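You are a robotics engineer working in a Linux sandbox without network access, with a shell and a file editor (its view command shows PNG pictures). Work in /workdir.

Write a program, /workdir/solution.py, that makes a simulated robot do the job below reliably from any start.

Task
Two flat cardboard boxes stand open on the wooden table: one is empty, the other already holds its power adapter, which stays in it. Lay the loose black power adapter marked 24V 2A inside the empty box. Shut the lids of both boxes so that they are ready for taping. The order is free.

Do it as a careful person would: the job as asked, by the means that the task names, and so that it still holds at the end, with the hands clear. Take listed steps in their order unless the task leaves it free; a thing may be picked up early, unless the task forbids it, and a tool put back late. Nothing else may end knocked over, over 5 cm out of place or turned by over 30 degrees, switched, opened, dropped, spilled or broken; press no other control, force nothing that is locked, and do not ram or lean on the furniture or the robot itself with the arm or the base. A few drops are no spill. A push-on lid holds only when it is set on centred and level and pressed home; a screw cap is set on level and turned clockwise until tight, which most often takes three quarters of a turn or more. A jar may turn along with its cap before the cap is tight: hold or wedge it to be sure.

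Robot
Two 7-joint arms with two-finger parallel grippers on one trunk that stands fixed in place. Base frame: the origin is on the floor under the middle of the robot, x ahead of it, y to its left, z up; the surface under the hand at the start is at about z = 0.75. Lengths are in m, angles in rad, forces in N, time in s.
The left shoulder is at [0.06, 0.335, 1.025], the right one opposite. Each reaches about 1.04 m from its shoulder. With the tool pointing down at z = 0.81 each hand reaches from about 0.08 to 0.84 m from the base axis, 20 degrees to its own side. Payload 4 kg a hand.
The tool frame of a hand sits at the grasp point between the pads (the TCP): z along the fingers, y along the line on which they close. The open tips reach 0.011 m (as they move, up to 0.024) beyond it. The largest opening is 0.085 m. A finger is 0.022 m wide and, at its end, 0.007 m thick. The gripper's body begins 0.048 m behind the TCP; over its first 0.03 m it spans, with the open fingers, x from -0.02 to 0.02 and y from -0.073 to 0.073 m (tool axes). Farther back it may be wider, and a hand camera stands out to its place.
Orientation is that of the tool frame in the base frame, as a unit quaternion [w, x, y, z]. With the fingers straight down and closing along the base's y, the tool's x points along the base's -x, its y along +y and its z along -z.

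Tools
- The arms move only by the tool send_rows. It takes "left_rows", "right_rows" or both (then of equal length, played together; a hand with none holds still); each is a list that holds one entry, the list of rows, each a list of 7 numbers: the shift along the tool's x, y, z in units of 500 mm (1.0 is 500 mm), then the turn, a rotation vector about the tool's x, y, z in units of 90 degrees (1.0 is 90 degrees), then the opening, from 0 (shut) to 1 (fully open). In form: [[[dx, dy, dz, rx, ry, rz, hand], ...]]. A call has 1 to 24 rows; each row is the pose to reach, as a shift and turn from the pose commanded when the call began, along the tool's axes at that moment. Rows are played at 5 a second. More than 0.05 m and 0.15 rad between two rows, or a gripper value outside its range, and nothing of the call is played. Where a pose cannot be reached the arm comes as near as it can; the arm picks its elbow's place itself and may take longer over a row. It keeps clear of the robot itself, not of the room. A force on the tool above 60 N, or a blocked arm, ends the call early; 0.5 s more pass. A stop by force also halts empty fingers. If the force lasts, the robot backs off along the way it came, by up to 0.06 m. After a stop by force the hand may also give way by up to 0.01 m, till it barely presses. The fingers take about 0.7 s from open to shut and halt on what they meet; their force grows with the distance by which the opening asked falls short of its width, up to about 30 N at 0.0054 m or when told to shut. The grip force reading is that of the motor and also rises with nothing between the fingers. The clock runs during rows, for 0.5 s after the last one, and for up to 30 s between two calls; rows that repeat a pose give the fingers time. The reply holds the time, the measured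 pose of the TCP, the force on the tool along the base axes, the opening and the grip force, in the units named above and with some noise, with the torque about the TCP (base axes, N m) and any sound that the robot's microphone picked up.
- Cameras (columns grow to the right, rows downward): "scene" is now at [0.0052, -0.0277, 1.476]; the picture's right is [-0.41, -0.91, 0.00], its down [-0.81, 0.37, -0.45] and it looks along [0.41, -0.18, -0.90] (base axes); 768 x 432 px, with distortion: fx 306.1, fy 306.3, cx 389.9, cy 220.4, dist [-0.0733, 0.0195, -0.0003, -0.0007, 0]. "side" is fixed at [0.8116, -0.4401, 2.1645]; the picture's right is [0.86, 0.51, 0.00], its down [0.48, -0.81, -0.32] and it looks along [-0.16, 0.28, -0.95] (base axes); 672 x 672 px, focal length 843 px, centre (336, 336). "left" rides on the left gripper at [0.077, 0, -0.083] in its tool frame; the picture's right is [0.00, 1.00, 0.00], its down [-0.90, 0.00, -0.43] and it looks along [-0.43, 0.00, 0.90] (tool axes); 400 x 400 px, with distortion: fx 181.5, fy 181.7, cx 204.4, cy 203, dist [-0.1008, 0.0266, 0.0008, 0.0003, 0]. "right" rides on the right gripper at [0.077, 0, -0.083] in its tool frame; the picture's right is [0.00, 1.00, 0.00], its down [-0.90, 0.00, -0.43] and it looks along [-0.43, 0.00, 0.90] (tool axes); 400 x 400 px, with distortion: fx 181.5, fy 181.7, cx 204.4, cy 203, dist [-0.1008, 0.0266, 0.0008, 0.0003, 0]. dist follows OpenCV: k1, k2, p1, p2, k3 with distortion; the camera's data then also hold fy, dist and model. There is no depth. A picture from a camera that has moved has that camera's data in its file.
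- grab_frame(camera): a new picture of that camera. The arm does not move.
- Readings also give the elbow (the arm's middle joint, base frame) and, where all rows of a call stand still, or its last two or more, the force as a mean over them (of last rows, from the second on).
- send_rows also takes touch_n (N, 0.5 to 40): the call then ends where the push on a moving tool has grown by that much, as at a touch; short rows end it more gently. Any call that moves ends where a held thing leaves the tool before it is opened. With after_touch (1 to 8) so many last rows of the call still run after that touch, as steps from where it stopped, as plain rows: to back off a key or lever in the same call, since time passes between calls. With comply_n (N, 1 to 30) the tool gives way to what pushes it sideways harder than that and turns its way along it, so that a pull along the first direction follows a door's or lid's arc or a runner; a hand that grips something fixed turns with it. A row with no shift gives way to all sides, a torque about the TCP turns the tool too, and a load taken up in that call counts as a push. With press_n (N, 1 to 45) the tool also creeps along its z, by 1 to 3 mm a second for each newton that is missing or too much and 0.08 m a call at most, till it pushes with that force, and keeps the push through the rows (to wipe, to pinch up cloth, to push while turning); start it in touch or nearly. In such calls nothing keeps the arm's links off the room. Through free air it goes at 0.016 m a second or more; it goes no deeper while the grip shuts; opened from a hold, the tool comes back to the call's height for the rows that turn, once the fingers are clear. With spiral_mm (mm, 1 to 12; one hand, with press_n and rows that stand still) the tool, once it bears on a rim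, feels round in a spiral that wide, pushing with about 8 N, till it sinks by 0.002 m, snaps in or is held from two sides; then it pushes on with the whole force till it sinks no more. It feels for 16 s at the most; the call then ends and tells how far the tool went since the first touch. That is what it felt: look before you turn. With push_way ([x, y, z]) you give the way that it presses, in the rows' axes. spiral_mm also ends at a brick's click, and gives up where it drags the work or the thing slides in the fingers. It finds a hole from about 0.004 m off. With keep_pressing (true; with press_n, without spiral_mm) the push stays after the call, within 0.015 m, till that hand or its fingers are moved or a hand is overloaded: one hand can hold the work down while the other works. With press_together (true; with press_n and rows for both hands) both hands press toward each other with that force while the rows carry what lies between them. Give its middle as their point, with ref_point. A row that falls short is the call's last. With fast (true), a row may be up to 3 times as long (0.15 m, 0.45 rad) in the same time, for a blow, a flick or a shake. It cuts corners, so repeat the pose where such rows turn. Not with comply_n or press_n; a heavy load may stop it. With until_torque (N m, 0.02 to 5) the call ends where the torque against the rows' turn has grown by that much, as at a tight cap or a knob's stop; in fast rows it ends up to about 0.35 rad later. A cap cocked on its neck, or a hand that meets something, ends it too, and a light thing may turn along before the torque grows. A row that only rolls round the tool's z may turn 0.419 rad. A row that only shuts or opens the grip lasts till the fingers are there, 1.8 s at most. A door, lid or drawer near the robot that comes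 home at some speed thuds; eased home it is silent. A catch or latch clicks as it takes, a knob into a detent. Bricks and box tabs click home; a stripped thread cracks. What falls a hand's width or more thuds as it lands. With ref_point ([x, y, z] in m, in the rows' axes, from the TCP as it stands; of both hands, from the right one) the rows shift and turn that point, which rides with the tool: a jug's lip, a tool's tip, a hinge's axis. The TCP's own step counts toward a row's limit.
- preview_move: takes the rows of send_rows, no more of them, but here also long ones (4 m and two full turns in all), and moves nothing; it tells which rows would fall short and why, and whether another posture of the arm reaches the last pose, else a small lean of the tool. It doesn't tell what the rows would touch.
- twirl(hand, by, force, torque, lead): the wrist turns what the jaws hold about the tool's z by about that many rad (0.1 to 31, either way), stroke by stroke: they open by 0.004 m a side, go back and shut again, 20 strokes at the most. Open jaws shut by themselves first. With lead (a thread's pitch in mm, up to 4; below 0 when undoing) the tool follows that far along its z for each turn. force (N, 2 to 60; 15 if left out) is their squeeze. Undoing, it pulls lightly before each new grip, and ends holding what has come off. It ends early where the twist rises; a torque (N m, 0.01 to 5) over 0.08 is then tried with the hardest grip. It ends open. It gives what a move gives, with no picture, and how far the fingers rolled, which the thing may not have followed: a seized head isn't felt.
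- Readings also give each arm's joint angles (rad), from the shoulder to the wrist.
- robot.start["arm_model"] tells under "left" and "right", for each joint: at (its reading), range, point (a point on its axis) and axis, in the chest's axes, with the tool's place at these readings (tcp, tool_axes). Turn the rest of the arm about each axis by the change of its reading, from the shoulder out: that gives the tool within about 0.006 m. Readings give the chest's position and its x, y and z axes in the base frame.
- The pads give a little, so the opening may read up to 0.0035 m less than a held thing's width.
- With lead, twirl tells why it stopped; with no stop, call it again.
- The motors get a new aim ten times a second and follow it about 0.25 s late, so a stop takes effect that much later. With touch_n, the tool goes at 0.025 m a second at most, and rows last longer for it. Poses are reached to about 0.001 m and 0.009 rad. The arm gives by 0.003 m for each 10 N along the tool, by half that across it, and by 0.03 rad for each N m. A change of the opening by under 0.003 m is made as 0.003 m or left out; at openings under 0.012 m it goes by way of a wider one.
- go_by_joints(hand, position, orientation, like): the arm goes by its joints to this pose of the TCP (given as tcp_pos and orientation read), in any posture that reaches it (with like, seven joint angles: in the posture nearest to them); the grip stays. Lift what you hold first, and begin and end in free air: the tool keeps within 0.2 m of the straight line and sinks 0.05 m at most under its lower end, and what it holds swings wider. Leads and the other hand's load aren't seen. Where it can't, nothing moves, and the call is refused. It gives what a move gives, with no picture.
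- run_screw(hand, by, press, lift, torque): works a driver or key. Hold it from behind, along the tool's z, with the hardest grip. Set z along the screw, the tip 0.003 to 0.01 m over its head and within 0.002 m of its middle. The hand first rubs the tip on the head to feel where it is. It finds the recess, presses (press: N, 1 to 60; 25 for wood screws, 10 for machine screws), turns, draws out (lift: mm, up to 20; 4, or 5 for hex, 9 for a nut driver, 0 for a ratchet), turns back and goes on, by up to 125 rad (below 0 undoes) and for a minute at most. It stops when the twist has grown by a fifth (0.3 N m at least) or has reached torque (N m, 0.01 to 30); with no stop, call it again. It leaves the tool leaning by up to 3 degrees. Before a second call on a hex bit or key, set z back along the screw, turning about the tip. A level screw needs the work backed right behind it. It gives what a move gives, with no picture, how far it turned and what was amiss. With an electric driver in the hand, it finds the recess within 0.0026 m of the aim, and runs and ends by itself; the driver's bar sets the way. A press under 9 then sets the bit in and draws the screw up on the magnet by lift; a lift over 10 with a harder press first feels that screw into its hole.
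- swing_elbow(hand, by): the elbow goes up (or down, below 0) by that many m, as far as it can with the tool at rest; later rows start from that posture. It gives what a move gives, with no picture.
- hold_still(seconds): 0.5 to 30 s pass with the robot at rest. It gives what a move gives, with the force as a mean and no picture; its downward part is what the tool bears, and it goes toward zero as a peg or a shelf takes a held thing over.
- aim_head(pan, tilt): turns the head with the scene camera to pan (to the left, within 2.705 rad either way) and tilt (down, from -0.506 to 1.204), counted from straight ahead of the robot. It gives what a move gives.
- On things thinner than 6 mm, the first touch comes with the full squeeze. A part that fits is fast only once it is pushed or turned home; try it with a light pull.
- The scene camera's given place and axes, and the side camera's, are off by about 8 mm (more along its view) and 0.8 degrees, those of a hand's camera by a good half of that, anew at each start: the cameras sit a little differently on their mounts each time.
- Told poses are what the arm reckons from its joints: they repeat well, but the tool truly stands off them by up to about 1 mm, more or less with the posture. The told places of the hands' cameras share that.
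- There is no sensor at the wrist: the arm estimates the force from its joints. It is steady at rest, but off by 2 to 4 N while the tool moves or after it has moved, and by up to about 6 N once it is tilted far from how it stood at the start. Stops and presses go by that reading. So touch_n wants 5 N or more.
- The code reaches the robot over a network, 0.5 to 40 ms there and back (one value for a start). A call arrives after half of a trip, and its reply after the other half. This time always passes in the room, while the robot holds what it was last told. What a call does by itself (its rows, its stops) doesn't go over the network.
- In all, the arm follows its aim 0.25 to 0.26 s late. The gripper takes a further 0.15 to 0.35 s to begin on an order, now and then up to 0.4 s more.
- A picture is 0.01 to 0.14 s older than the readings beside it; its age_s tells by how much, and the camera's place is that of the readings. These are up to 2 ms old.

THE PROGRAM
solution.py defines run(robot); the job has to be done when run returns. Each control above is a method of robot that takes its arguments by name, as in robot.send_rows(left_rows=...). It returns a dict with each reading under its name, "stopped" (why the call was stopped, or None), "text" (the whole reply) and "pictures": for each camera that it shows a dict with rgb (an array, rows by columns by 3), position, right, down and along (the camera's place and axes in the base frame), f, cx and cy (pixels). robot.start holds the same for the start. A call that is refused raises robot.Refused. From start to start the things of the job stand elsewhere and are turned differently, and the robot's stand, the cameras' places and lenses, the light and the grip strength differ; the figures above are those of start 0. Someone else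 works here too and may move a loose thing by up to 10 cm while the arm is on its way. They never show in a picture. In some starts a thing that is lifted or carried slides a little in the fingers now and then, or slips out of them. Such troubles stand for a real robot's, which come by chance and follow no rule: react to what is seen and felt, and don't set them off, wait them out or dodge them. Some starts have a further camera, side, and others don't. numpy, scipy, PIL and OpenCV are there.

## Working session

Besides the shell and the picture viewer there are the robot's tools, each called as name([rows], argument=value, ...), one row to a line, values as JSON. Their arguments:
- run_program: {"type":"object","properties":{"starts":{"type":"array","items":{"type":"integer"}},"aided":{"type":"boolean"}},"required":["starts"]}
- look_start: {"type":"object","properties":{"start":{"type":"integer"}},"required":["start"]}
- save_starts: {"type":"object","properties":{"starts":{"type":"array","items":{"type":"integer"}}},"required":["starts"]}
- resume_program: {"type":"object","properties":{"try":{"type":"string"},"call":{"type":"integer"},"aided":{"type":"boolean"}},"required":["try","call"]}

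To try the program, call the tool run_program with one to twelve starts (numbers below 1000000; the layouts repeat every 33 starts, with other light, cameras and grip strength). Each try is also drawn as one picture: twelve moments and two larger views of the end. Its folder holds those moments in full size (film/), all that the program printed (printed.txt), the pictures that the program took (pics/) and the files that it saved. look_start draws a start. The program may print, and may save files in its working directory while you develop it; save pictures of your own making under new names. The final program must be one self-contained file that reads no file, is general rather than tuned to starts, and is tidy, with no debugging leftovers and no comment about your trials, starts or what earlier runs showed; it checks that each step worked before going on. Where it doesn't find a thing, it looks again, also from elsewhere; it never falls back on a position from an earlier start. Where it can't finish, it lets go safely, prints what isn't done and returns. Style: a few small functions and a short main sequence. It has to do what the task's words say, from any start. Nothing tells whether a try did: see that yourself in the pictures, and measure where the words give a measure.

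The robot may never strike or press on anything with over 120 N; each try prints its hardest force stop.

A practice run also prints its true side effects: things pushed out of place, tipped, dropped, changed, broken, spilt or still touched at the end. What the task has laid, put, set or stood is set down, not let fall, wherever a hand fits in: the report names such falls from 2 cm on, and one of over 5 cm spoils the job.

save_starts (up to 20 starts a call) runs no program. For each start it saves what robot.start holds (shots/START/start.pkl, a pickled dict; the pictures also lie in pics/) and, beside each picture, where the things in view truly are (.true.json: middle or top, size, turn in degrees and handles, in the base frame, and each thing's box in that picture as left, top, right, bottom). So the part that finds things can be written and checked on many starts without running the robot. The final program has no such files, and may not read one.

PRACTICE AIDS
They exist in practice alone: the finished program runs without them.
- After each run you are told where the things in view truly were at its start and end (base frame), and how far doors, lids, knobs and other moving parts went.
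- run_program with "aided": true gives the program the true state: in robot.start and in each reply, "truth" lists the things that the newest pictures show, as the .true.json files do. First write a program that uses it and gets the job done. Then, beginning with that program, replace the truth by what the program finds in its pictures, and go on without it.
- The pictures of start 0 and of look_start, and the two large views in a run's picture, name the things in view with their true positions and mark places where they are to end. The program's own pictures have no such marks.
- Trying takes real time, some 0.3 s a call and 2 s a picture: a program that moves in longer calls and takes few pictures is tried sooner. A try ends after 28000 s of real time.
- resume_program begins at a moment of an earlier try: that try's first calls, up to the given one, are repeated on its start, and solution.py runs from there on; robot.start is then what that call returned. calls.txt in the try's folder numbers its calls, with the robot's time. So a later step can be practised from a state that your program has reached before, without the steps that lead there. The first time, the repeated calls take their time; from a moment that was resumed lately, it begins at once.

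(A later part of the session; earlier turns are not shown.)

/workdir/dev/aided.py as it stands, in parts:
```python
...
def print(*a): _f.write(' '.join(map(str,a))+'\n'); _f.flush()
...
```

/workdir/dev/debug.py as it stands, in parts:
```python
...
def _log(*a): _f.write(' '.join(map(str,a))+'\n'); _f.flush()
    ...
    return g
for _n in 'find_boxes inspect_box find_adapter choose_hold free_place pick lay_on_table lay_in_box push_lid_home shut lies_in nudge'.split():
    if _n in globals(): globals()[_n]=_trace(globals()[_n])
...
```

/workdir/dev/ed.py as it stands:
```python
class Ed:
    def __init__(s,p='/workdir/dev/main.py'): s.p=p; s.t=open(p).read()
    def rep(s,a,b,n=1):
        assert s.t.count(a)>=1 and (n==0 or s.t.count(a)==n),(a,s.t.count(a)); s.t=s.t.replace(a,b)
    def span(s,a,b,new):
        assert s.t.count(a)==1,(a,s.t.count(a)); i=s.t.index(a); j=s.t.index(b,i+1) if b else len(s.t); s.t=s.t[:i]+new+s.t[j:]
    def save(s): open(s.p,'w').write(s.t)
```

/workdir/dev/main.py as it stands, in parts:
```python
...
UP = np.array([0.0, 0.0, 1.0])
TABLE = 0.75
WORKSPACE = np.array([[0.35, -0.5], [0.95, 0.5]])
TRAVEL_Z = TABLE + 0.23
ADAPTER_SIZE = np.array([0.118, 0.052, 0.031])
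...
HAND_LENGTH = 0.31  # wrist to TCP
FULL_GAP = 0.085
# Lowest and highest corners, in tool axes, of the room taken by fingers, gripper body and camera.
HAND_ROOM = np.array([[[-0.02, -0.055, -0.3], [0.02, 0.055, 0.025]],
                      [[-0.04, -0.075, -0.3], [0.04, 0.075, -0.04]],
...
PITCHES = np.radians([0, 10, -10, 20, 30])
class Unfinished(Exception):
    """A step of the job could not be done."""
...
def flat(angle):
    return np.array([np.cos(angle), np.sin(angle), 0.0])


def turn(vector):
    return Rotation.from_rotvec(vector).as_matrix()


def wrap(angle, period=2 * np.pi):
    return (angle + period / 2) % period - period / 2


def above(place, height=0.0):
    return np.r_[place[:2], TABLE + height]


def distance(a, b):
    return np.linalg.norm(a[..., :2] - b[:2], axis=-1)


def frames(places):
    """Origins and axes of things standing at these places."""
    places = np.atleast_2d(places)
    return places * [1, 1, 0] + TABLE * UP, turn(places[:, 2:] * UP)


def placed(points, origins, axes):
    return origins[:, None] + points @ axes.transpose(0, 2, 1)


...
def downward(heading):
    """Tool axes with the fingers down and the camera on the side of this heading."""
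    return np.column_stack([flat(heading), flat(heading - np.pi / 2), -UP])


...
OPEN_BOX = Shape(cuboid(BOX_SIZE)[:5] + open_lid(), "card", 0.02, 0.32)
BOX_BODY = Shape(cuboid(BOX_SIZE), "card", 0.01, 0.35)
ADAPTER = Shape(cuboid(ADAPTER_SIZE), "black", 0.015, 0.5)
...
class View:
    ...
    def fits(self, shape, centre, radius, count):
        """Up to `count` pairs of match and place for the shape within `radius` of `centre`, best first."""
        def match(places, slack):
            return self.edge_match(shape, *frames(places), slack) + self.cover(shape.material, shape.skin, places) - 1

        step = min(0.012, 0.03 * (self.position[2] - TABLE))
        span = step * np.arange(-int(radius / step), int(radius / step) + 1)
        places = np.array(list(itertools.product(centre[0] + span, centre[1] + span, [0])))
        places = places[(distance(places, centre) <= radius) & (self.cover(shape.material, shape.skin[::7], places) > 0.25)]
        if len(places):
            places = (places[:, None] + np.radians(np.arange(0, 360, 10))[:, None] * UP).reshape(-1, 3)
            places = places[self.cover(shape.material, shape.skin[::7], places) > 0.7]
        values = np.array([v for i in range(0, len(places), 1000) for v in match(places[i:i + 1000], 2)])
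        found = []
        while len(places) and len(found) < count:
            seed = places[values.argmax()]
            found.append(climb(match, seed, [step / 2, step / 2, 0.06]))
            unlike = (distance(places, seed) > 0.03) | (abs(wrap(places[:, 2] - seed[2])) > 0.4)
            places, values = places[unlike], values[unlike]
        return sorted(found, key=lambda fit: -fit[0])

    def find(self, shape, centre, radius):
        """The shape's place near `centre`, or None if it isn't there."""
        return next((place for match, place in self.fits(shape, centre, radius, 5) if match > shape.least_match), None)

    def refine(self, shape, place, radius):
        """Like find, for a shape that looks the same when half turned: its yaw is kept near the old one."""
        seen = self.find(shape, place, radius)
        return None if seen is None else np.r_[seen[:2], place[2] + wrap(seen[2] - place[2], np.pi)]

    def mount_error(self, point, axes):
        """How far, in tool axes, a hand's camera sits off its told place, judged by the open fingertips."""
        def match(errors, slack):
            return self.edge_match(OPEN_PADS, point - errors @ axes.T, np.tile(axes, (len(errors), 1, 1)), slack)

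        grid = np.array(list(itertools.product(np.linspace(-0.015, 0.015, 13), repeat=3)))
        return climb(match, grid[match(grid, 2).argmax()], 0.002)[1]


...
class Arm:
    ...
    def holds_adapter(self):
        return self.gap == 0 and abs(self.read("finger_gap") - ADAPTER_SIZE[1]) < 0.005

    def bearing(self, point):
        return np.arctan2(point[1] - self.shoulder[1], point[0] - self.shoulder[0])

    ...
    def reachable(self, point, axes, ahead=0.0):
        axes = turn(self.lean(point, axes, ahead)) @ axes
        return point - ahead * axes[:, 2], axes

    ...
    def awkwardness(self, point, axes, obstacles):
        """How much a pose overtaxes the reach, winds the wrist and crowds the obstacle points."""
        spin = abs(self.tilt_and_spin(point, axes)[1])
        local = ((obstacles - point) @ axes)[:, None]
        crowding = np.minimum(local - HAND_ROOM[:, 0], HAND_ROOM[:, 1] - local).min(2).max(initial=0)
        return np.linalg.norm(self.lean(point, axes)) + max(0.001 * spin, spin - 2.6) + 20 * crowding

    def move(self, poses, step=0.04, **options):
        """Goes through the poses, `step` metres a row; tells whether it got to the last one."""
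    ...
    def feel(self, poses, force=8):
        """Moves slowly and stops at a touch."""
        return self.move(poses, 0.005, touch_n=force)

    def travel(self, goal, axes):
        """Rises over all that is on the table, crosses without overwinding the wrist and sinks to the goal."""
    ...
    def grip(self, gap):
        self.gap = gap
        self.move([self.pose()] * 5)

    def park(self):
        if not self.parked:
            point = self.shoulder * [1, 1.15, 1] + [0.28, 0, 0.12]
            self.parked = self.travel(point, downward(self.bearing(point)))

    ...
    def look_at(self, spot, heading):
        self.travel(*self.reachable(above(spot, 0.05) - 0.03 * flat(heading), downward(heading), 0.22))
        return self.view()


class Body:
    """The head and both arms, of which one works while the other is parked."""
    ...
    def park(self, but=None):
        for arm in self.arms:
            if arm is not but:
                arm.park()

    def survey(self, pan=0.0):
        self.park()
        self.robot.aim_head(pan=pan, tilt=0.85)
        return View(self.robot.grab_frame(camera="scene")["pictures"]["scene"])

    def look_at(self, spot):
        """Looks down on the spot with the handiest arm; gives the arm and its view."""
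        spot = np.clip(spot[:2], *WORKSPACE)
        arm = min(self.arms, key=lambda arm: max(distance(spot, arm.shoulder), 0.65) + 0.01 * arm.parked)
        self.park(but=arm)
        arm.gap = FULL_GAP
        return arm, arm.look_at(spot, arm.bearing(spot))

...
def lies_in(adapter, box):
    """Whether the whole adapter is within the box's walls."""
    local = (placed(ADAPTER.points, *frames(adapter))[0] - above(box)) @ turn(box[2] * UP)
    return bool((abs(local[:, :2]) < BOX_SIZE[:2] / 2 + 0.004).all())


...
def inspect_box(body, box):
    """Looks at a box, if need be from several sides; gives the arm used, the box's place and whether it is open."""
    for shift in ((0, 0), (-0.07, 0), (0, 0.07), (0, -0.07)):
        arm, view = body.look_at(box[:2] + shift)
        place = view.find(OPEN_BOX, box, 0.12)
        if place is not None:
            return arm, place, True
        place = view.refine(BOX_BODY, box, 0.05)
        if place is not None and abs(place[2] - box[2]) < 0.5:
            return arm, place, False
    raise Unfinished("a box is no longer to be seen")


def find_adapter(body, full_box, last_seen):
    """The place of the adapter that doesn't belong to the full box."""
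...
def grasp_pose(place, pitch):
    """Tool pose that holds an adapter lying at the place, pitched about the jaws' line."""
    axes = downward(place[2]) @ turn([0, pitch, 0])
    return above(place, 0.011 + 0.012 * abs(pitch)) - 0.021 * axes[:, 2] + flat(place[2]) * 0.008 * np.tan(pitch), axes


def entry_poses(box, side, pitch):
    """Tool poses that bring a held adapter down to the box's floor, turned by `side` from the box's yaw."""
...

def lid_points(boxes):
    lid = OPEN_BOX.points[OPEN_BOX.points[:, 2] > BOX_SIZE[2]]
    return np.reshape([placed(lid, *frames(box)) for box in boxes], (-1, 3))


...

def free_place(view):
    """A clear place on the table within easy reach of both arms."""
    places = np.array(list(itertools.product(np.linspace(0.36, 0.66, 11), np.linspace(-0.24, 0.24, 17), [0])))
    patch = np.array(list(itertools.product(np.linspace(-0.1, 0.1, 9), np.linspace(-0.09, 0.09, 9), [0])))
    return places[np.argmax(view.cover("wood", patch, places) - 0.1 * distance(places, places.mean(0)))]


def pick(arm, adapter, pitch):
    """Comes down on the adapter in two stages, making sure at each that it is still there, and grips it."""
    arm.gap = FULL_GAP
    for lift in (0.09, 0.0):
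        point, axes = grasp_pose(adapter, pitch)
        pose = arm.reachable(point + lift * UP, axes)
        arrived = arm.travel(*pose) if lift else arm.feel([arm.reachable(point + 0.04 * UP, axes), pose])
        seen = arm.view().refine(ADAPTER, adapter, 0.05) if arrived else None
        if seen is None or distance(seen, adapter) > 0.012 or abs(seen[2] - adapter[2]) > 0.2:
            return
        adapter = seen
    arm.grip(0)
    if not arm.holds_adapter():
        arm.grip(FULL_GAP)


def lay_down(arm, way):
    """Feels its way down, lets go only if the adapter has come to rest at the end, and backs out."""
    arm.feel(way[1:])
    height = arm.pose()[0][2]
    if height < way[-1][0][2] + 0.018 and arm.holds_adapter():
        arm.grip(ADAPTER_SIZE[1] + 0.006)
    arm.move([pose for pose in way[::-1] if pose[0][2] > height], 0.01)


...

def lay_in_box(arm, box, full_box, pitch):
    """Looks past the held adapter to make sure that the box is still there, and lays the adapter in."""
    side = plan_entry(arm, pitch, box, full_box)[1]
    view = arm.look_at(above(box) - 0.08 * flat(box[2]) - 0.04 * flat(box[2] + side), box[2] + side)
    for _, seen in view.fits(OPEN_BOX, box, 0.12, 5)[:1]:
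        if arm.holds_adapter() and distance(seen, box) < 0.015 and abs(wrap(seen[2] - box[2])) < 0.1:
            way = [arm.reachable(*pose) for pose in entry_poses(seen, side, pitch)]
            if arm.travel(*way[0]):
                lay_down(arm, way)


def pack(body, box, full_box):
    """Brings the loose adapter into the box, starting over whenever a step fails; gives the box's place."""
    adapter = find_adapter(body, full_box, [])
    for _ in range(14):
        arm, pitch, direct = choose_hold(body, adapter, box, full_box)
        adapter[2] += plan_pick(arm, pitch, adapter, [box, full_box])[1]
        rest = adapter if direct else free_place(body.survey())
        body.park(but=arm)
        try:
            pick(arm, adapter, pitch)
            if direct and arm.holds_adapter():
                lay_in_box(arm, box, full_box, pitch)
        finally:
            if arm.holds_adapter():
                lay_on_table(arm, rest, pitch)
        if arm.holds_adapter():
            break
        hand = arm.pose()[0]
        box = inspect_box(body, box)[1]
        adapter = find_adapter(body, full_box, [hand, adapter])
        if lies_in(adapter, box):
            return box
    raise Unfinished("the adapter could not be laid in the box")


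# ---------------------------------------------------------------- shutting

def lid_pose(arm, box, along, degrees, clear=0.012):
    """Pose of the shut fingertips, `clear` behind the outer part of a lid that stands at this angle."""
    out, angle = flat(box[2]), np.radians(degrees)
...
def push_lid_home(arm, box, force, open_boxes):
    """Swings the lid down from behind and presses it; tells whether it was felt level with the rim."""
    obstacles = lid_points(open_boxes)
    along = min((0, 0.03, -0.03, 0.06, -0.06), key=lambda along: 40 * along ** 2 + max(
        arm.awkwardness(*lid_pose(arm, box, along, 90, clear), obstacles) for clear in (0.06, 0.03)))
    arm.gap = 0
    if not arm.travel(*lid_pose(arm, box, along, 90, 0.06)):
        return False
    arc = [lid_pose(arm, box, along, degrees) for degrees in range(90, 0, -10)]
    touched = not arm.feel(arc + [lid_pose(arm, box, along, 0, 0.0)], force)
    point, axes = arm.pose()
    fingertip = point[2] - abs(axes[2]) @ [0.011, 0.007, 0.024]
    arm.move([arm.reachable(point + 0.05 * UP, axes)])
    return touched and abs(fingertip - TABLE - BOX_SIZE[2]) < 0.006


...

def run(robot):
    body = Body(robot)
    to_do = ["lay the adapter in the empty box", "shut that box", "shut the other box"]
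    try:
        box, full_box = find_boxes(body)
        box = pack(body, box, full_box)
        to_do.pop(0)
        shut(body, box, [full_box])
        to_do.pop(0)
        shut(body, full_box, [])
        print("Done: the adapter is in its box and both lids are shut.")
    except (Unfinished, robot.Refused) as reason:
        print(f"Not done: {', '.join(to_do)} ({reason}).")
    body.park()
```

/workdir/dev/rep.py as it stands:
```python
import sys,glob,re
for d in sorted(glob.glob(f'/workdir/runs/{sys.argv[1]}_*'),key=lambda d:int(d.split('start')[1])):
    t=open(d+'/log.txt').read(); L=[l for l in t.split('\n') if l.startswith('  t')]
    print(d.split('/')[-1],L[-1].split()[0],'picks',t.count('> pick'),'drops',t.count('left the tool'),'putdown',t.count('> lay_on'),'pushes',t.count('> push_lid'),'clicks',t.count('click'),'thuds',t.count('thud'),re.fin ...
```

```bash
cd /workdir; python - <<'E'
import sys; sys.path.insert(0,'dev')
from ed import Ed
e=Ed()
e.span('    def refine(self','    def mount_error','''    def confirm(self, shape, place, radius):
        """The refined place of a thing that may be partly hidden, or None if it fits best elsewhere."""
        for _, seen in self.fits(shape, place, radius, 5)[:1]:
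            seen = facing_like(seen, place)
            if distance(seen, place) < 0.014 and abs(seen[2] - place[2]) < 0.15:
                return seen
        return None

''')
e.rep('''def frames(places):''','''def facing_like(place, other):
    """The place, half turned if that brings its yaw nearer to the other's."""
    return np.r_[place[:2], other[2] + wrap(place[2] - other[2], np.pi)]


def frames(places):''')
e.rep('''        place = view.refine(BOX_BODY, box, 0.05)
        if place is not None and abs(place[2] - box[2]) < 0.5:
            return arm, place, False
''','''        place = view.find(BOX_BODY, box, 0.05)
        if place is not None and abs(wrap(place[2] - box[2], np.pi)) < 0.5:
            return arm, facing_like(place, box), False
''')
e.span("def lid_points","def free_place",'''def outlines(boxes):
    return np.reshape([placed(OPEN_BOX.points, *frames(box)) for box in boxes], (-1, 3))


def plan_pick(arm, pitch, adapter, boxes):
    """The cost and the turn from the adapter's yaw of the better of its two grasps."""
    return min((arm.awkwardness(*grasp_pose(adapter + flip * UP, pitch), outlines(boxes)) + 0.05 * abs(pitch), flip)
               for flip in (0, np.pi))


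def plan_entry(arm, pitch, box, full_box):
    """The cost and the turn from the box's yaw of the better of the two ways to lay the adapter in."""
    return min((max(arm.awkwardness(*pose, outlines([full_box])) for pose in entry_poses(box, side, pitch)[3:]), side)
               for side in (np.pi / 2, -np.pi / 2))


def choose_hold(body, adapter, box, full_box):
    """The arm and pitch to pick with, whether the hand has room, and whether that hold also suits the box."""
    holds = list(itertools.product(body.arms, PITCHES))
    picking = np.array([plan_pick(*hold, adapter, [box, full_box])[0] for hold in holds])
    laying = np.array([plan_entry(*hold, box, full_box)[0] for hold in holds])
    direct = (picking + laying).min() < picking.min() + laying.min() + 0.08
    return *holds[np.argmin(picking + laying if direct else picking)], picking.min() < 0.08, direct


''')
e.span("def pick(","def lay_down",'''def drag(arm, adapter, goal, obstacles):
    """Presses the shut fingertips on the adapter and slides it to the goal."""
    shift = above(goal) - above(adapter)
    tilt = turn(0.25 * np.cross(UP, shift) / np.linalg.norm(shift))
    poses = [arm.reachable(above(adapter, ADAPTER_SIZE[2]), tilt @ downward(heading), TIP) for heading in COMPASS]
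    point, axes = min(poses, key=lambda pose: arm.awkwardness(*pose, obstacles))
    arm.gap = 0
    if arm.travel(*arm.reachable(point + 0.05 * UP, axes)) and not arm.feel([(point - 0.015 * UP, axes)]):
        arm.move([arm.pose()] * 4 + [(arm.pose()[0] + shift, axes)], 0.004, press_n=10)


def drag_clear(arm, adapter, boxes):
    """Slides an adapter that can't be gripped away from the boxes and toward the middle of the table."""
    obstacles = outlines(boxes)
    goal = max((adapter + 0.06 * flat(heading) for heading in COMPASS),
               key=lambda goal: min(distance(obstacles, goal).min(), 0.12) - 0.2 * distance(goal, WORKSPACE.mean(0)))
    drag(arm, adapter, goal, obstacles)


def pick(arm, adapter, pitch):
    """Comes down in two stages, making sure at each that the adapter is still there; tells whether it was gripped."""
    arm.gap = FULL_GAP
    for lift in (0.09, 0.0):
        point, axes = grasp_pose(adapter, pitch)
        pose = arm.reachable(point + lift * UP, axes)
        arrived = arm.travel(*pose) if lift else arm.feel([arm.reachable(point + 0.04 * UP, axes), pose])
        adapter = arm.view().confirm(ADAPTER, adapter, 0.05) if arrived else None
        if adapter is None:
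            return False
    arm.grip(0)
    gripped = arm.holds_adapter()
    if not gripped:
        arm.grip(FULL_GAP)
    arm.move([arm.reachable(np.r_[point[:2], TRAVEL_Z], axes)], 0.02)
    return gripped


''')
e.span("def lay_in_box","# ---------------------------------------------------------------- shutting",'''def lay_in_box(arm, box, full_box, pitch):
    """Looks past the held adapter to make sure that the box is still there, and lays the adapter in."""
    side = plan_entry(arm, pitch, box, full_box)[1]
    view = arm.look_at(above(box) - 0.08 * flat(box[2]) - 0.04 * flat(box[2] + side), box[2] + side)
    box = view.confirm(OPEN_BOX, box, 0.12) if arm.holds_adapter() else None
    if box is not None:
        lay_down(arm, entry_poses(box, side, pitch))


def carry(body, adapter, box, full_box, stuck):
    """Brings the adapter into the box, or else to a better place; tells whether it could be moved."""
    arm, pitch, has_room, direct = choose_hold(body, adapter, box, full_box)
    adapter = adapter + plan_pick(arm, pitch, adapter, [box, full_box])[1] * UP
    rest = adapter if direct else free_place(body.survey())
    body.park(but=arm)
    if stuck or not has_room:
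        drag_clear(arm, adapter, [box, full_box])
        return True
    try:
        gripped = pick(arm, adapter, pitch)
        if direct and arm.holds_adapter():
            lay_in_box(arm, box, full_box, pitch)
        return gripped
    finally:
        for place in (rest, adapter):
            if arm.holds_adapter():
                lay_on_table(arm, place, pitch)


def pack(body, box, full_box):
    """Carries the loose adapter until it is seen lying in the box; gives the box's place."""
    adapter, stuck = find_adapter(body, full_box, []), False
    for _ in range(16):
        moved = carry(body, adapter, box, full_box, stuck)
        hand = next(arm.pose()[0] for arm in body.arms if not arm.parked)
        box = inspect_box(body, box)[1]
        before, adapter = adapter, find_adapter(body, full_box, [hand, adapter])
        if lies_in(adapter, box):
            return box
        stuck = not moved and distance(adapter, before) < 0.008
    raise Unfinished("the adapter could not be laid in the box")


''')
e.span("def lay_down","def lay_in_box",'''def lay_down(arm, poses):
    """Feels its way down the poses, lets go only if the adapter has come to rest at their end, and backs out."""
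    way = [arm.reachable(*pose) for pose in poses]
    if arm.travel(*way[0]):
        arm.feel(way[1:])
        height = arm.pose()[0][2]
        if height < way[-1][0][2] + 0.018 and arm.holds_adapter():
            arm.grip(ADAPTER_SIZE[1] + 0.006)
        arm.move([pose for pose in way[::-1] if pose[0][2] > height], 0.01)


def lay_on_table(arm, place, pitch):
    point, axes = grasp_pose(place, pitch)
    lay_down(arm, [(point + 0.1 * UP, axes), (point, axes)])


''')
e.rep("FULL_GAP = 0.085\n","FULL_GAP = 0.085\nTIP = 0.024  # shut fingertips beyond the TCP\n")
e.rep("[0.011, 0.007, 0.024]","[0.011, 0.007, TIP]")
e.rep("TABLE = 0.75\n","COMPASS = np.radians(np.arange(0, 360, 10))\nTABLE = 0.75\n")
e.rep("np.radians(np.arange(0, 360, 10))[:, None]","COMPASS[:, None]")
e.span("def run(robot)",None,'''def attempt(work, step, body, *arguments):
    """Gives the step's result, or says what is left undone and gives None."""
    try:
        return step(body, *arguments)
    except (Unfinished, body.robot.Refused) as reason:
        print(f"Not done: {work} ({reason}).")
        return None


def run(robot):
    body = Body(robot)
    boxes = attempt("the whole job", find_boxes, body)
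    if boxes:
        empty_box, full_box = boxes
        box = attempt("packing and shutting the empty box", pack, body, empty_box, full_box)
        if box is not None:
            attempt("shutting the newly packed box", shut, body, box, [full_box])
        attempt("shutting the box that was already full", shut, body, full_box, [empty_box] if box is None else [])
    attempt("parking the arms", Body.park, body)
''')
e.save()
e=Ed('dev/debug.py'); e.rep("lies_in nudge","lies_in drag"); e.save()
E
cat > dev/h1.py <<'E'

# harness: shove the adapter against the box's back or front wall first; later shove it against the front wall inside
_pack=pack
def pack(body,box,full):
    ad=find_adapter(body,full,[])
    arm,pitch,_,_=choose_hold(body,ad,box,full)
    ad=ad+plan_pick(arm,pitch,ad,[box,full])[1]*UP
    body.park(but=arm)
    while not (pick(arm,ad,pitch) and arm.holds_adapter()): ad=facing_like(find_adapter(body,full,[ad]),ad); body.park(but=arm)
    s=1 if flat(box[2])[1]<0.3 else -1
    spot=facing_like(box+s*0.15*flat(box[2])+UP*np.pi/2,np.array([0,0,arm.bearing(box)]))
    lay_on_table(arm,spot,pitch)
    p,R=grasp_pose(spot,0); arm.gap=0
    arm.travel(*arm.reachable(p+s*0.05*flat(box[2]),R)); arm.move([arm.reachable(p-s*0.028*flat(box[2]),R)],0.005)
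    _log('#### shoved')
    box=_pack(body,box,full)
    arm,v=body.look_at(box); ad=v.find(ADAPTER,box,.05)
    _log('#### to front'); drag(arm,ad,ad-0.03*flat(box[2]),outlines([box,full]))
    return box
E
cat dev/main.py dev/debug.py dev/h1.py > solution.py; python -c "import solution"; rm -f log.txt
```

```text
(no output)
```

run_program(starts=[0,13,4], aided=true)

```text
start 0: the program crashed; ended at 223 s after 94 calls; force stops 0; side effects: none; picture: runs/010_start0/film.png
truly, at the start (base frame, m): twenty-four volt two amp power adapter middle [0.583, -0.389, 0.765], turned 65.0 degrees; twenty-four volt two amp adapter box top [0.464, -0.025, 0.753], turned -70.0 degrees; twenty-four volt two amp adapter box lid middle [0.485, -0.082, 0.857], turned to 95.0 degrees (shut 0.0, open 170.0); gashed adapter box lid middle [0.883, 0.085, 0.857], turned to 95.0 degrees (shut 0.0, open 170.0); packing tape roll middle [0.55, 0.361, 0.81], turned -89.0 degrees; twenty-four volt two amp adapter box middle [0.464, -0.025, 0.774], turned -70.0 degrees
truly, at the end (base frame, m): twenty-four volt two amp power adapter middle [0.456, 0.008, 0.768], turned 20.0 degrees; twenty-four volt two amp adapter box top [0.463, -0.02, 0.753], turned -70.0 degrees; twenty-four volt two amp adapter box lid middle [0.482, -0.074, 0.857], turned to 92.5 degrees (shut 0.0, open 170.0); gashed adapter box lid middle [0.883, 0.085, 0.857], turned to 95.0 degrees (shut 0.0, open 170.0); twenty-four volt two amp adapter box middle [0.463, -0.02, 0.774], turned -70.0 degrees; packing tape roll middle [0.55, 0.361, 0.81], turned -89.0 degrees; free end of the full spare tape roll middle [0.374, 0.789, 0.984], turned to 0.0 degrees (shut -10.0, open 178.0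)
truly, parts that move: twenty-four volt two amp adapter box lid turns from 0 (shut) to 170 (open) degrees: 95 at the start, 92.3 to 95 on the way, 92.5 at the end; gashed adapter box lid turns from 0 (shut) to 170 (open) degrees: 95 at the start, 95 to 95 on the way, 95 at the end; free end of the full spare tape roll turns from -10 (shut) to 178 (open) degrees: 0 at the start, 0 to 0 on the way, 0 at the end; flat adapter box lid turns from 0 (shut) to 170 (open) degrees: -0 at the start, -0 to -0 on the way, -0 at the end; long box lid turns from 0 (shut) to 170 (open) degrees: -0 at the start, -0 to -0 on the way, -0 at the end; small flat box lid turns from 0 (shut) to 170 (open) degrees: -0 at the start, -0 to -0 on the way, -0 at the end; small carton back long flap turns from 0 (shut) to 170 (open) degrees: 0 at the start, 0 to 0 on the way, 0 at the end; small carton front long flap turns from 0 (shut) to 170 (open) degrees: -0 at the start, -0 to -0 on the way, -0 at the end
Traceback (most recent call last):
  File "solution.py", line 677, in run
    try: _run(_Spy(robot))
         ~~~~^^^^^^^^^^^^^
  File "solution.py", line 632, in run
    attempt("shutting the newly packed box", shut, body, box, [full_box])
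    ~~~~~~~^^^^^^^^^^^^^^^^^^^^^^^^^^^^^^^^^^^^^^^^^^^^^^^^^^^^^^^^^^^^^^
  File "solution.py", line 619, in attempt
    return step(body, *arguments)
  File "solution.py", line 650, in g
    _log('>',f.__name__,*map(_fmt,a)); r=f(*a,**k); _log('<',f.__name__,_fmt(r)); return r
                                         ~^^^^^^^^
  File "solution.py", line 608, in shut
    felt_level += push_lid_home(arm, box, force, open_boxes)
                  ~~~~~~~~~~~~~^^^^^^^^^^^^^^^^^^^^^^^^^^^^^
  File "solution.py", line 650, in g
    _log('>',f.__name__,*map(_fmt,a)); r=f(*a,**k); _log('<',f.__name__,_fmt(r)); return r
                                         ~^^^^^^^^
  File "solution.py", line 588, in push_lid_home
    obstacles = lid_points(open_boxes)
                ^^^^^^^^^^
NameError: name 'lid_points' is not defined

start 13: the program crashed; ended at 182 s after 73 calls; force stops 0; side effects: none; picture: runs/010_start13/film.png
truly, at the start (base frame, m): twenty-four volt two amp power adapter middle [0.604, -0.198, 0.765], turned -60.0 degrees; twenty-four volt two amp adapter box top [0.55, 0.013, 0.753], turned 70.0 degrees; twenty-four volt two amp adapter box lid middle [0.571, 0.069, 0.857], turned to 95.0 degrees (shut 0.0, open 170.0); gashed adapter box lid middle [0.933, 0.085, 0.857], turned to 95.0 degrees (shut 0.0, open 170.0); packing tape roll middle [0.599, 0.361, 0.81], turned -89.0 degrees; twenty-four volt two amp adapter box middle [0.55, 0.013, 0.774], turned 70.0 degrees
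truly, at the end (base frame, m): twenty-four volt two amp power adapter middle [0.542, -0.014, 0.768], turned -21.0 degrees; twenty-four volt two amp adapter box top [0.55, 0.013, 0.753], turned 69.0 degrees; twenty-four volt two amp adapter box lid middle [0.571, 0.069, 0.857], turned to 95.0 degrees (shut 0.0, open 170.0); gashed adapter box lid middle [0.933, 0.085, 0.857], turned to 95.0 degrees (shut 0.0, open 170.0); twenty-four volt two amp adapter box middle [0.55, 0.013, 0.774], turned 69.0 degrees; packing tape roll middle [0.599, 0.361, 0.81], turned -89.0 degrees
truly, parts that move: twenty-four volt two amp adapter box lid turns from 0 (shut) to 170 (open) degrees: 95 at the start, 95 to 95 on the way, 95 at the end; gashed adapter box lid turns from 0 (shut) to 170 (open) degrees: 95 at the start, 95 to 95 on the way, 95 at the end; free end of the full spare tape roll turns from -10 (shut) to 178 (open) degrees: 0 at the start, 0 to 0 on the way, 0 at the end; flat adapter box lid turns from 0 (shut) to 170 (open) degrees: -0 at the start, -0 to -0 on the way, -0 at the end; long box lid turns from 0 (shut) to 170 (open) degrees: -0 at the start, -0 to -0 on the way, -0 at the end; small flat box lid turns from 0 (shut) to 170 (open) degrees: -0 at the start, -0 to -0 on the way, -0 at the end; small carton back long flap turns from 0 (shut) to 170 (open) degrees: 0 at the start, 0 to 0 on the way, 0 at the end; small carton front long flap turns from 0 (shut) to 170 (open) degrees: -0 at the start, -0 to -0 on the way, -0 at the end
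Traceback (most recent call last):
  File "solution.py", line 677, in run
    try: _run(_Spy(robot))
         ~~~~^^^^^^^^^^^^^
  File "solution.py", line 632, in run
    attempt("shutting the newly packed box", shut, body, box, [full_box])
    ~~~~~~~^^^^^^^^^^^^^^^^^^^^^^^^^^^^^^^^^^^^^^^^^^^^^^^^^^^^^^^^^^^^^^
  File "solution.py", line 619, in attempt
    return step(body, *arguments)
  File "solution.py", line 650, in g
    _log('>',f.__name__,*map(_fmt,a)); r=f(*a,**k); _log('<',f.__name__,_fmt(r)); return r
                                         ~^^^^^^^^
  File "solution.py", line 608, in shut
    felt_level += push_lid_home(arm, box, force, open_boxes)
                  ~~~~~~~~~~~~~^^^^^^^^^^^^^^^^^^^^^^^^^^^^^
  File "solution.py", line 650, in g
    _log('>',f.__name__,*map(_fmt,a)); r=f(*a,**k); _log('<',f.__name__,_fmt(r)); return r
                                         ~^^^^^^^^
  File "solution.py", line 588, in push_lid_home
    obstacles = lid_points(open_boxes)
                ^^^^^^^^^^
NameError: name 'lid_points' is not defined

start 4: the program crashed; ended at 338 s after 174 calls; force stops 0; side effects: empty box tipped; empty box was pushed out of place; picture: runs/010_start4/film.png
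truly, at the start (base frame, m): twenty-four volt two amp power adapter middle [0.667, -0.244, 0.765], turned -86.0 degrees; twenty-four volt two amp adapter box top [0.463, 0.077, 0.753], turned -5.0 degrees; twenty-four volt two amp adapter box lid middle [0.523, 0.071, 0.857], turned to 95.0 degrees (shut 0.0, open 170.0); gashed adapter box lid middle [0.883, 0.085, 0.857], turned to 95.0 degrees (shut 0.0, open 170.0); twenty-four volt two amp adapter box middle [0.463, 0.077, 0.774], turned -5.0 degrees; packing tape roll middle [0.549, 0.361, 0.81], turned -89.0 degrees
truly, at the end (base frame, m): twenty-four volt two amp power adapter middle [0.601, 0.06, 0.765], turned -97.0 degrees; twenty-four volt two amp adapter box top [0.468, 0.07, 0.795], turned -7.0 degrees; twenty-four volt two amp adapter box lid middle [0.597, 0.054, 0.783], turned to 130.8 degrees (shut 0.0, open 170.0); gashed adapter box lid middle [0.883, 0.085, 0.857], turned to 95.0 degrees (shut 0.0, open 170.0); flat adapter box lid middle [0.887, 0.266, 0.798], turned to -0.0 degrees (shut 0.0, open 170.0); twelve volt four amp power adapter middle [0.889, 0.143, 0.768], turned 1.0 degrees; gashed adapter box middle [0.886, 0.145, 0.774], turned -92.0 degrees; flat adapter box middle [0.887, 0.262, 0.774], turned -92.0 degrees; long box lid middle [0.896, 0.404, 0.829], turned to -0.0 degrees (shut 0.0, open 170.0); long box middle [0.896, 0.407, 0.789], turned -95.0 degrees; packing tape roll middle [0.549, 0.361, 0.81], turned -89.0 degrees; twenty-four volt two amp adapter box middle [0.483, 0.068, 0.809], turned -7.0 degrees; small carton back long flap middle [0.96, 0.504, 0.809], turned to 0.0 degrees (shut 0.0, open 170.0); small flat box lid middle [0.813, 0.531, 0.784], turned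 to -0.0 degrees (shut 0.0, open 170.0); small flat box middle [0.817, 0.531, 0.767], turned -90.0 degrees; small carton front long flap middle [0.96, 0.504, 0.769], turned to -0.0 degrees (shut 0.0, open 170.0)
truly, parts that move: twenty-four volt two amp adapter box lid turns from 0 (shut) to 170 (open) degrees: 95 at the start, 92.9 to 170 on the way, 130.8 at the end; gashed adapter box lid turns from 0 (shut) to 170 (open) degrees: 95 at the start, 95 to 95 on the way, 95 at the end; free end of the full spare tape roll turns from -10 (shut) to 178 (open) degrees: 0 at the start, 0 to 0 on the way, 0 at the end; flat adapter box lid turns from 0 (shut) to 170 (open) degrees: -0 at the start, -0 to -0 on the way, -0 at the end; long box lid turns from 0 (shut) to 170 (open) degrees: -0 at the start, -0 to -0 on the way, -0 at the end; small carton back long flap turns from 0 (shut) to 170 (open) degrees: 0 at the start, 0 to 0 on the way, 0 at the end; small flat box lid turns from 0 (shut) to 170 (open) degrees: -0 at the start, -0 to -0 on the way, -0 at the end; small carton front long flap turns from 0 (shut) to 170 (open) degrees: -0 at the start, -0 to -0 on the way, -0 at the end
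Not done: packing and shutting the empty box (the loose adapter was not found).
Traceback (most recent call last):
  File "solution.py", line 677, in run
    try: _run(_Spy(robot))
         ~~~~^^^^^^^^^^^^^
  File "solution.py", line 633, in run
    attempt("shutting the box that was already full", shut, body, full_box, [empty_box] if box is None else [])
    ~~~~~~~^^^^^^^^^^^^^^^^^^^^^^^^^^^^^^^^^^^^^^^^^^^^^^^^^^^^^^^^^^^^^^^^^^^^^^^^^^^^^^^^^^^^^^^^^^^^^^^^^^^^
  File "solution.py", line 619, in attempt
    return step(body, *arguments)
  File "solution.py", line 650, in g
    _log('>',f.__name__,*map(_fmt,a)); r=f(*a,**k); _log('<',f.__name__,_fmt(r)); return r
                                         ~^^^^^^^^
  File "solution.py", line 608, in shut
    felt_level += push_lid_home(arm, box, force, open_boxes)
                  ~~~~~~~~~~~~~^^^^^^^^^^^^^^^^^^^^^^^^^^^^^
  File "solution.py", line 650, in g
    _log('>',f.__name__,*map(_fmt,a)); r=f(*a,**k); _log('<',f.__name__,_fmt(r)); return r
                                         ~^^^^^^^^
  File "solution.py", line 588, in push_lid_home
    obstacles = lid_points(open_boxes)
                ^^^^^^^^^^
NameError: name 'lid_points' is not defined
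```

```bash
cd /workdir; python dev/rep.py 010; for k in 0 13 4; do echo == $k; grep -A7 '> drag' runs/010_start$k/log.txt | grep -v '^[<>] insp' | cut -c1-175 | head -28; done
```

```text
010_start0 t223.1 picks 3 drops 0 putdown 1 pushes 1 clicks 0 thuds 0 ['(right,0.000,True,True)'] Traceback (most recent call last):
  Fil  ad [0.456, 0.008, 0.768] 20.0 0 box [0.463, -0.02] -70.0 lids 92.5 95.0  
010_start4 t337.6 picks 1 drops 0 putdown 1 pushes 1 clicks 0 thuds 0 ['(right,0.000,True,True)'] Not done: packing and shutting the empty  ad [0.601, 0.06, 0.765] -97.0 0 box [0.468, 0.07] -7.0 lids 130.8 95.0  
010_start13 t182.5 picks 2 drops 0 putdown 1 pushes 1 clicks 0 thuds 0 ['(right,0.000,True,True)'] Traceback (most recent call last):
  Fil  ad [0.542, -0.014, 0.768] -21.0 0 box [0.55, 0.013] 69.0 lids 95.0 95.0  
== 0
> drag right [ 0.491 -0.106  0.338] [ 0.521 -0.158  0.338] <arr>
  t139.7 r [ 0.495 -0.111  0.98 ] q7 -1.5 F[1.1, 0.8, 0.8] gap 0.0  | ad [0.492, -0.103, 0.765] 19.0 0 box [0.463, -0.022] -70.0 lids 92.6 95.0  
  t145.0 r [ 0.494 -0.112  0.864] q7 -1.5 F[0.0, 2.1, 0.7] gap 0.0 10 | ad [0.492, -0.103, 0.765] 19.0 0 box [0.463, -0.022] -70.0 lids 92.6 95.0  
  t146.1 r [ 0.494 -0.11   0.854] q7 -1.5 F[-1.1, 1.1, 0.8] gap 0.0 10 | ad [0.492, -0.103, 0.765] 19.0 0 box [0.463, -0.022] -70.0 lids 92.6 95.0  
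  t149.1 r [ 0.495 -0.111  0.807] q7 -1.4 F[-0.5, 0.1, 1.3] gap 0.0 8 | ad [0.492, -0.103, 0.765] 19.0 0 box [0.463, -0.022] -70.0 lids 92.3 95.0  STOP stopped in row 12 (righ
  t153.4 r [ 0.524 -0.157  0.806] q7 -1.3 F[-2.8, 4.7, 13.9] gap 0.0  | ad [0.522, -0.148, 0.765] 18.0 0 box [0.463, -0.022] -70.0 lids 92.3 95.0  
< drag None
--
> drag right [ 0.462 -0.022  0.341] [0.451 0.007 0.341] <arr>
  t208.0 r [ 0.46  -0.016  0.98 ] q7 0.1 F[-1.2, 0.8, 0.1] gap 0.0  | ad [0.462, -0.018, 0.768] 19.0 0 box [0.463, -0.022] -70.0 lids 92.3 95.0  
  t213.3 r [ 0.459 -0.016  0.864] q7 0.0 F[-0.6, -0.4, 0.2] gap 0.0 10 | ad [0.462, -0.018, 0.768] 19.0 0 box [0.463, -0.022] -70.0 lids 92.3 95.0  
  t214.2 r [ 0.46  -0.016  0.855] q7 -0.0 F[-0.4, -0.1, -0.2] gap 0.0 10 | ad [0.462, -0.018, 0.768] 19.0 0 box [0.463, -0.022] -70.0 lids 92.3 95.0  
  t217.2 r [ 0.46  -0.016  0.81 ] q7 -0.0 F[-1.1, -0.5, 1.4] gap 0.0 8 | ad [0.462, -0.018, 0.768] 19.0 0 box [0.463, -0.022] -70.0 lids 92.3 95.0  STOP stopped in row 12 (rig
  t220.1 r [0.452 0.01  0.809] q7 -0.1 F[0.2, -1.8, 11.3] gap 0.0  | ad [0.456, 0.008, 0.768] 20.0 0 box [0.463, -0.02] -70.0 lids 92.5 95.0  
< drag None
> shut . [ 0.462 -0.022  5.058] ([0.886 0.144 4.671])
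== 13
> drag left [ 0.529 -0.067  5.916] [ 0.518 -0.126  5.916] <arr>
  t100.2 l [ 0.527 -0.072  0.979] q7 0.8 F[-0.2, 0.0, 0.3] gap 0.0  | ad [0.526, -0.066, 0.765] -21.0 0 box [0.55, 0.014] 69.0 lids 95.0 95.0  
  t105.5 l [ 0.528 -0.072  0.86 ] q7 0.6 F[-0.3, -0.1, -0.1] gap 0.0 10 | ad [0.526, -0.066, 0.765] -21.0 0 box [0.55, 0.014] 69.0 lids 95.0 95.0  
  t106.4 l [ 0.527 -0.072  0.854] q7 0.6 F[0.0, -0.5, -0.4] gap 0.0 10 | ad [0.526, -0.066, 0.765] -21.0 0 box [0.55, 0.014] 69.0 lids 95.0 95.0  
  t109.4 l [ 0.527 -0.072  0.807] q7 0.6 F[0.1, -0.1, 0.3] gap 0.0 8 | ad [0.527, -0.066, 0.765] -21.0 0 box [0.55, 0.014] 69.0 lids 95.0 95.0  STOP stopped in row 12 (left ha
  t113.7 l [ 0.519 -0.129  0.806] q7 0.6 F[-1.3, 3.9, 13.1] gap 0.0  | ad [0.519, -0.122, 0.765] -21.0 0 box [0.55, 0.014] 69.0 lids 95.0 95.0  
< drag None
--
> drag left [0.55  0.014 5.923] [ 0.54  -0.015  5.923] <arr>
  t166.8 l [0.548 0.008 0.98 ] q7 0.4 F[1.1, -0.5, 0.4] gap 0.0  | ad [0.549, 0.013, 0.768] -20.0 0 box [0.55, 0.014] 69.0 lids 95.0 95.0  
  t172.1 l [0.548 0.008 0.865] q7 0.3 F[-0.6, 0.0, 1.1] gap 0.0 10 | ad [0.549, 0.013, 0.768] -20.0 0 box [0.55, 0.014] 69.0 lids 95.0 95.0  
  t173.2 l [0.549 0.008 0.853] q7 0.3 F[-0.6, -0.4, -0.5] gap 0.0 10 | ad [0.549, 0.013, 0.768] -20.0 0 box [0.55, 0.014] 69.0 lids 95.0 95.0  
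  t176.0 l [0.549 0.008 0.81 ] q7 0.2 F[-0.4, 0.6, 0.5] gap 0.0 8 | ad [0.549, 0.013, 0.768] -20.0 0 box [0.55, 0.014] 69.0 lids 95.0 95.0  STOP stopped in row 11 (left hand):
  t178.9 l [ 0.542 -0.019  0.81 ] q7 0.2 F[2.1, 1.9, 13.1] gap 0.0  | ad [0.543, -0.014, 0.768] -21.0 0 box [0.55, 0.013] 69.0 lids 95.0 95.0  
< drag None
> shut . [0.552 0.015 1.218] ([0.939 0.148 4.679])
== 4
> drag right [0.547 0.068 7.748] [0.607 0.058 7.748] <arr>
  t143.3 r [0.554 0.067 0.981] q7 -0.7 F[-0.4, -0.3, 0.2] gap 0.0  | ad [0.547, 0.069, 0.765] -96.0 0 box [0.463, 0.077] -5.0 lids 92.9 95.0  
  t148.6 r [0.554 0.068 0.864] q7 -0.6 F[-0.8, -1.3, -0.8] gap 0.0 10 | ad [0.547, 0.069, 0.765] -96.0 0 box [0.463, 0.077] -5.0 lids 92.9 95.0  
  t149.5 r [0.553 0.067 0.855] q7 -0.6 F[-1.2, -0.7, -1.5] gap 0.0 10 | ad [0.547, 0.069, 0.765] -96.0 0 box [0.463, 0.077] -5.0 lids 92.9 95.0  
  t152.3 r [0.554 0.067 0.817] q7 -0.6 F[-0.4, -1.1, 3.6] gap 0.0 8 | ad [0.547, 0.069, 0.765] -96.0 0 box [0.462, 0.077] -5.0 lids 93.6 95.0  STOP stopped in row 11 (right ha
  t156.8 r [0.604 0.058 0.783] q7 -0.6 F[-3.3, -1.2, -1.1] gap 0.0  | ad [0.547, 0.069, 0.765] -96.0 0 box [0.442, 0.076] -6.0 lids 129.4 95.0  
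< drag None
--
> drag left [0.547 0.068 4.59 ] [0.606 0.058 4.59 ] <arr>
  t225.2 l [0.553 0.068 0.978] q7 -0.1 F[1.1, -0.7, 1.5] gap 0.0  | ad [0.547, 0.069, 0.765] -96.0 0 box [0.442, 0.076] -6.0 lids 129.4 95.0  
  t230.5 l [0.552 0.067 0.859] q7 -0.2 F[1.2, -0.2, 1.6] gap 0.0 10 | ad [0.547, 0.069, 0.765] -96.0 0 box [0.413, 0.078] -6.0 lids 160.0 95.0  
  t231.2 l [0.553 0.067 0.855] q7 -0.2 F[0.1, 1.1, 1.6] gap 0.0 10 | ad [0.547, 0.069, 0.765] -96.0 0 box [0.413, 0.078] -6.0 lids 162.3 95.0  
  t234.0 l [0.553 0.068 0.812] q7 -0.2 F[1.4, 0.8, 3.8] gap 0.0 8 | ad [0.547, 0.069, 0.765] -96.0 0 box [0.417, 0.078] -6.0 lids 170.0 95.0  STOP stopped in row 11 (left hand
  t238.5 l [0.609 0.057 0.81 ] q7 -0.1 F[-4.0, 2.5, 11.2] gap 0.0  | ad [0.601, 0.06, 0.765] -97.0 0 box [0.468, 0.07] -7.0 lids 130.9 95.0  
< drag None
```

```bash
cd /workdir; ls runs/010_start4/film; python - <<'E'
import cv2,numpy as np,glob
f=sorted(glob.glob('runs/010_start4/film/*'))
g=lambda im:(255*(im/255.)**.6).astype(np.uint8)
ims=[g(cv2.resize(cv2.imread(x),(640,400))) for x in f[3:9]]
cv2.imwrite('/tmp/a.png',np.vstack([np.hstack(ims[:3]),np.hstack(ims[3:])]))
E
sed -n '/shoved/,/> drag/p' runs/010_start4/log.txt | cut -c1-170 | grep -v '^[<>] \(insp\|lies\|find\)'; python -m pyflakes --version; python -m pylint --version; which ruff flake8
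```

```text
00_0s.png
01_24s.png
02_48s.png
03_77s.png
04_99s.png
05_113s.png
06_137s.png
07_175s.png
08_197s.png
09_247s.png
10_284s.png
11_338s.png
#### shoved
  t90.3 r [ 0.343 -0.385  1.147] q7 0.0 F[0.2, 0.1, -1.6] gap 0.0  | ad [0.547, 0.069, 0.765] -96.0 0 box [0.463, 0.077] -5.0 lids 92.9 95.0  
  t91.0 r [ 0.34  -0.385  1.145] q7 0.0 F[-1.9, 0.4, 0.1] gap 0.0  | ad [0.547, 0.069, 0.765] -96.0 0 box [0.463, 0.077] -5.0 lids 92.9 95.0  
   fit 7 ADAPTER ((0.566,[0.893 0.149 3.22 ]),(0.566,[0.893 0.149 0.079]))
  t95.7 r [ 0.513 -0.491  1.019] q7 0.0 F[-0.8, -2.1, -0.2] gap 0.0851  | ad [0.547, 0.069, 0.765] -96.0 0 box [0.463, 0.077] -5.0 lids 92.9 95.0  
   fit 8 ADAPTER ()
  t98.5 r [ 0.34  -0.384  1.145] q7 0.0 F[-0.7, -2.2, -2.3] gap 0.0851  | ad [0.547, 0.069, 0.765] -96.0 0 box [0.463, 0.077] -5.0 lids 92.9 95.0  
   fit 9 ADAPTER ((0.602,[0.881 0.146 3.187]),(0.602,[0.881 0.146 0.045]))
  t102.4 r [ 0.32  -0.274  1.02 ] q7 0.1 F[-1.9, -0.5, -2.3] gap 0.0851  | ad [0.547, 0.069, 0.765] -96.0 0 box [0.463, 0.077] -5.0 lids 92.9 95.0  
   fit 10 ADAPTER ((0.399,[-0.015 -0.148  2.952]),(0.399,[-0.015 -0.148  6.094]))
  t105.7 r [ 0.34  -0.386  1.145] q7 0.0 F[0.0, -0.5, 0.5] gap 0.0851  | ad [0.547, 0.069, 0.765] -96.0 0 box [0.463, 0.077] -5.0 lids 92.9 95.0  
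   fit 11 ADAPTER ((0.566,[0.896 0.15  3.16 ]),(0.566,[0.896 0.15  0.019]))
  t109.9 l [0.32  0.324 1.019] q7 0.1 F[0.2, 0.0, 0.8] gap 0.0851  | ad [0.547, 0.069, 0.765] -96.0 0 box [0.463, 0.077] -5.0 lids 92.9 95.0  
   fit 12 ADAPTER ((0.490,[0.167 0.385 1.535]),(0.490,[0.167 0.385 4.676]))
  t113.3 l [0.34  0.386 1.145] q7 0.1 F[1.7, 0.7, -0.2] gap 0.0851  | ad [0.547, 0.069, 0.765] -96.0 0 box [0.463, 0.077] -5.0 lids 92.9 95.0  
  t115.0 r [ 0.42  -0.395  1.021] q7 0.0 F[-1.6, -1.3, -1.1] gap 0.0851  | ad [0.547, 0.069, 0.765] -96.0 0 box [0.463, 0.077] -5.0 lids 92.9 95.0  
   fit 13 ADAPTER ()
  t117.8 r [ 0.421 -0.21   1.019] q7 -0.1 F[-0.4, -1.1, 0.3] gap 0.0851  | ad [0.547, 0.069, 0.765] -96.0 0 box [0.463, 0.077] -5.0 lids 92.9 95.0  
   fit 14 ADAPTER ()
  t120.6 r [ 0.428 -0.019  1.02 ] q7 -0.2 F[1.2, -1.3, -0.5] gap 0.0851  | ad [0.547, 0.069, 0.765] -96.0 0 box [0.463, 0.077] -5.0 lids 92.9 95.0  
   fit 15 ADAPTER ()
  t124.3 r [ 0.34  -0.386  1.144] q7 0.0 F[0.3, -0.4, -2.2] gap 0.0851  | ad [0.547, 0.069, 0.765] -96.0 0 box [0.463, 0.077] -5.0 lids 92.9 95.0  
  t126.8 l [0.422 0.209 1.019] q7 -0.2 F[1.6, 2.3, -0.5] gap 0.0851  | ad [0.547, 0.069, 0.765] -96.0 0 box [0.463, 0.077] -5.0 lids 92.9 95.0  
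   fit 16 ADAPTER ()
  t129.4 l [0.421 0.395 1.02 ] q7 -0.1 F[0.6, 0.2, 0.0] gap 0.0851  | ad [0.547, 0.069, 0.765] -96.0 0 box [0.463, 0.077] -5.0 lids 92.9 95.0  
   fit 17 ADAPTER ()
  t131.6 l [0.34  0.386 1.145] q7 0.1 F[2.3, 0.3, -1.0] gap 0.0851  | ad [0.547, 0.069, 0.765] -96.0 0 box [0.463, 0.077] -5.0 lids 92.9 95.0  
  t134.3 r [ 0.621 -0.397  1.019] q7 -0.0 F[-1.5, -1.3, -2.8] gap 0.0851  | ad [0.547, 0.069, 0.765] -96.0 0 box [0.463, 0.077] -5.0 lids 92.9 95.0  
   fit 18 ADAPTER ((-0.010,[ 0.782 -0.556  4.716]),(-0.022,[ 0.749 -0.522  3.131]))
  t137.1 r [ 0.62  -0.206  1.02 ] q7 -0.0 F[-1.1, -0.9, -0.4] gap 0.0851  | ad [0.547, 0.069, 0.765] -96.0 0 box [0.463, 0.077] -5.0 lids 92.9 95.0  
   fit 19 ADAPTER ()
  t139.9 r [ 0.624 -0.016  1.02 ] q7 -0.0 F[-1.5, 0.2, -2.5] gap 0.0851  | ad [0.547, 0.069, 0.765] -96.0 0 box [0.463, 0.077] -5.0 lids 92.9 95.0  
   fit 20 ADAPTER ((0.725,[0.547 0.068 4.607]),(0.725,[0.547 0.068 1.465]))
> choose_hold . [0.547 0.068 4.607] [0.464 0.078 6.184] [0.887 0.148 4.679]
< choose_hold (right,0.349,False,True)
> drag right [0.547 0.068 7.748] [0.607 0.058 7.748] <arr>
python3.13: No module named pyflakes
python3.13: No module named pylint
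which: no ruff in (/usr/local/sbin:/usr/local/bin:/usr/sbin:/usr/bin:/sbin:/bin)
which: no flake8 in (/usr/local/sbin:/usr/local/bin:/usr/sbin:/usr/bin:/sbin:/bin)
```

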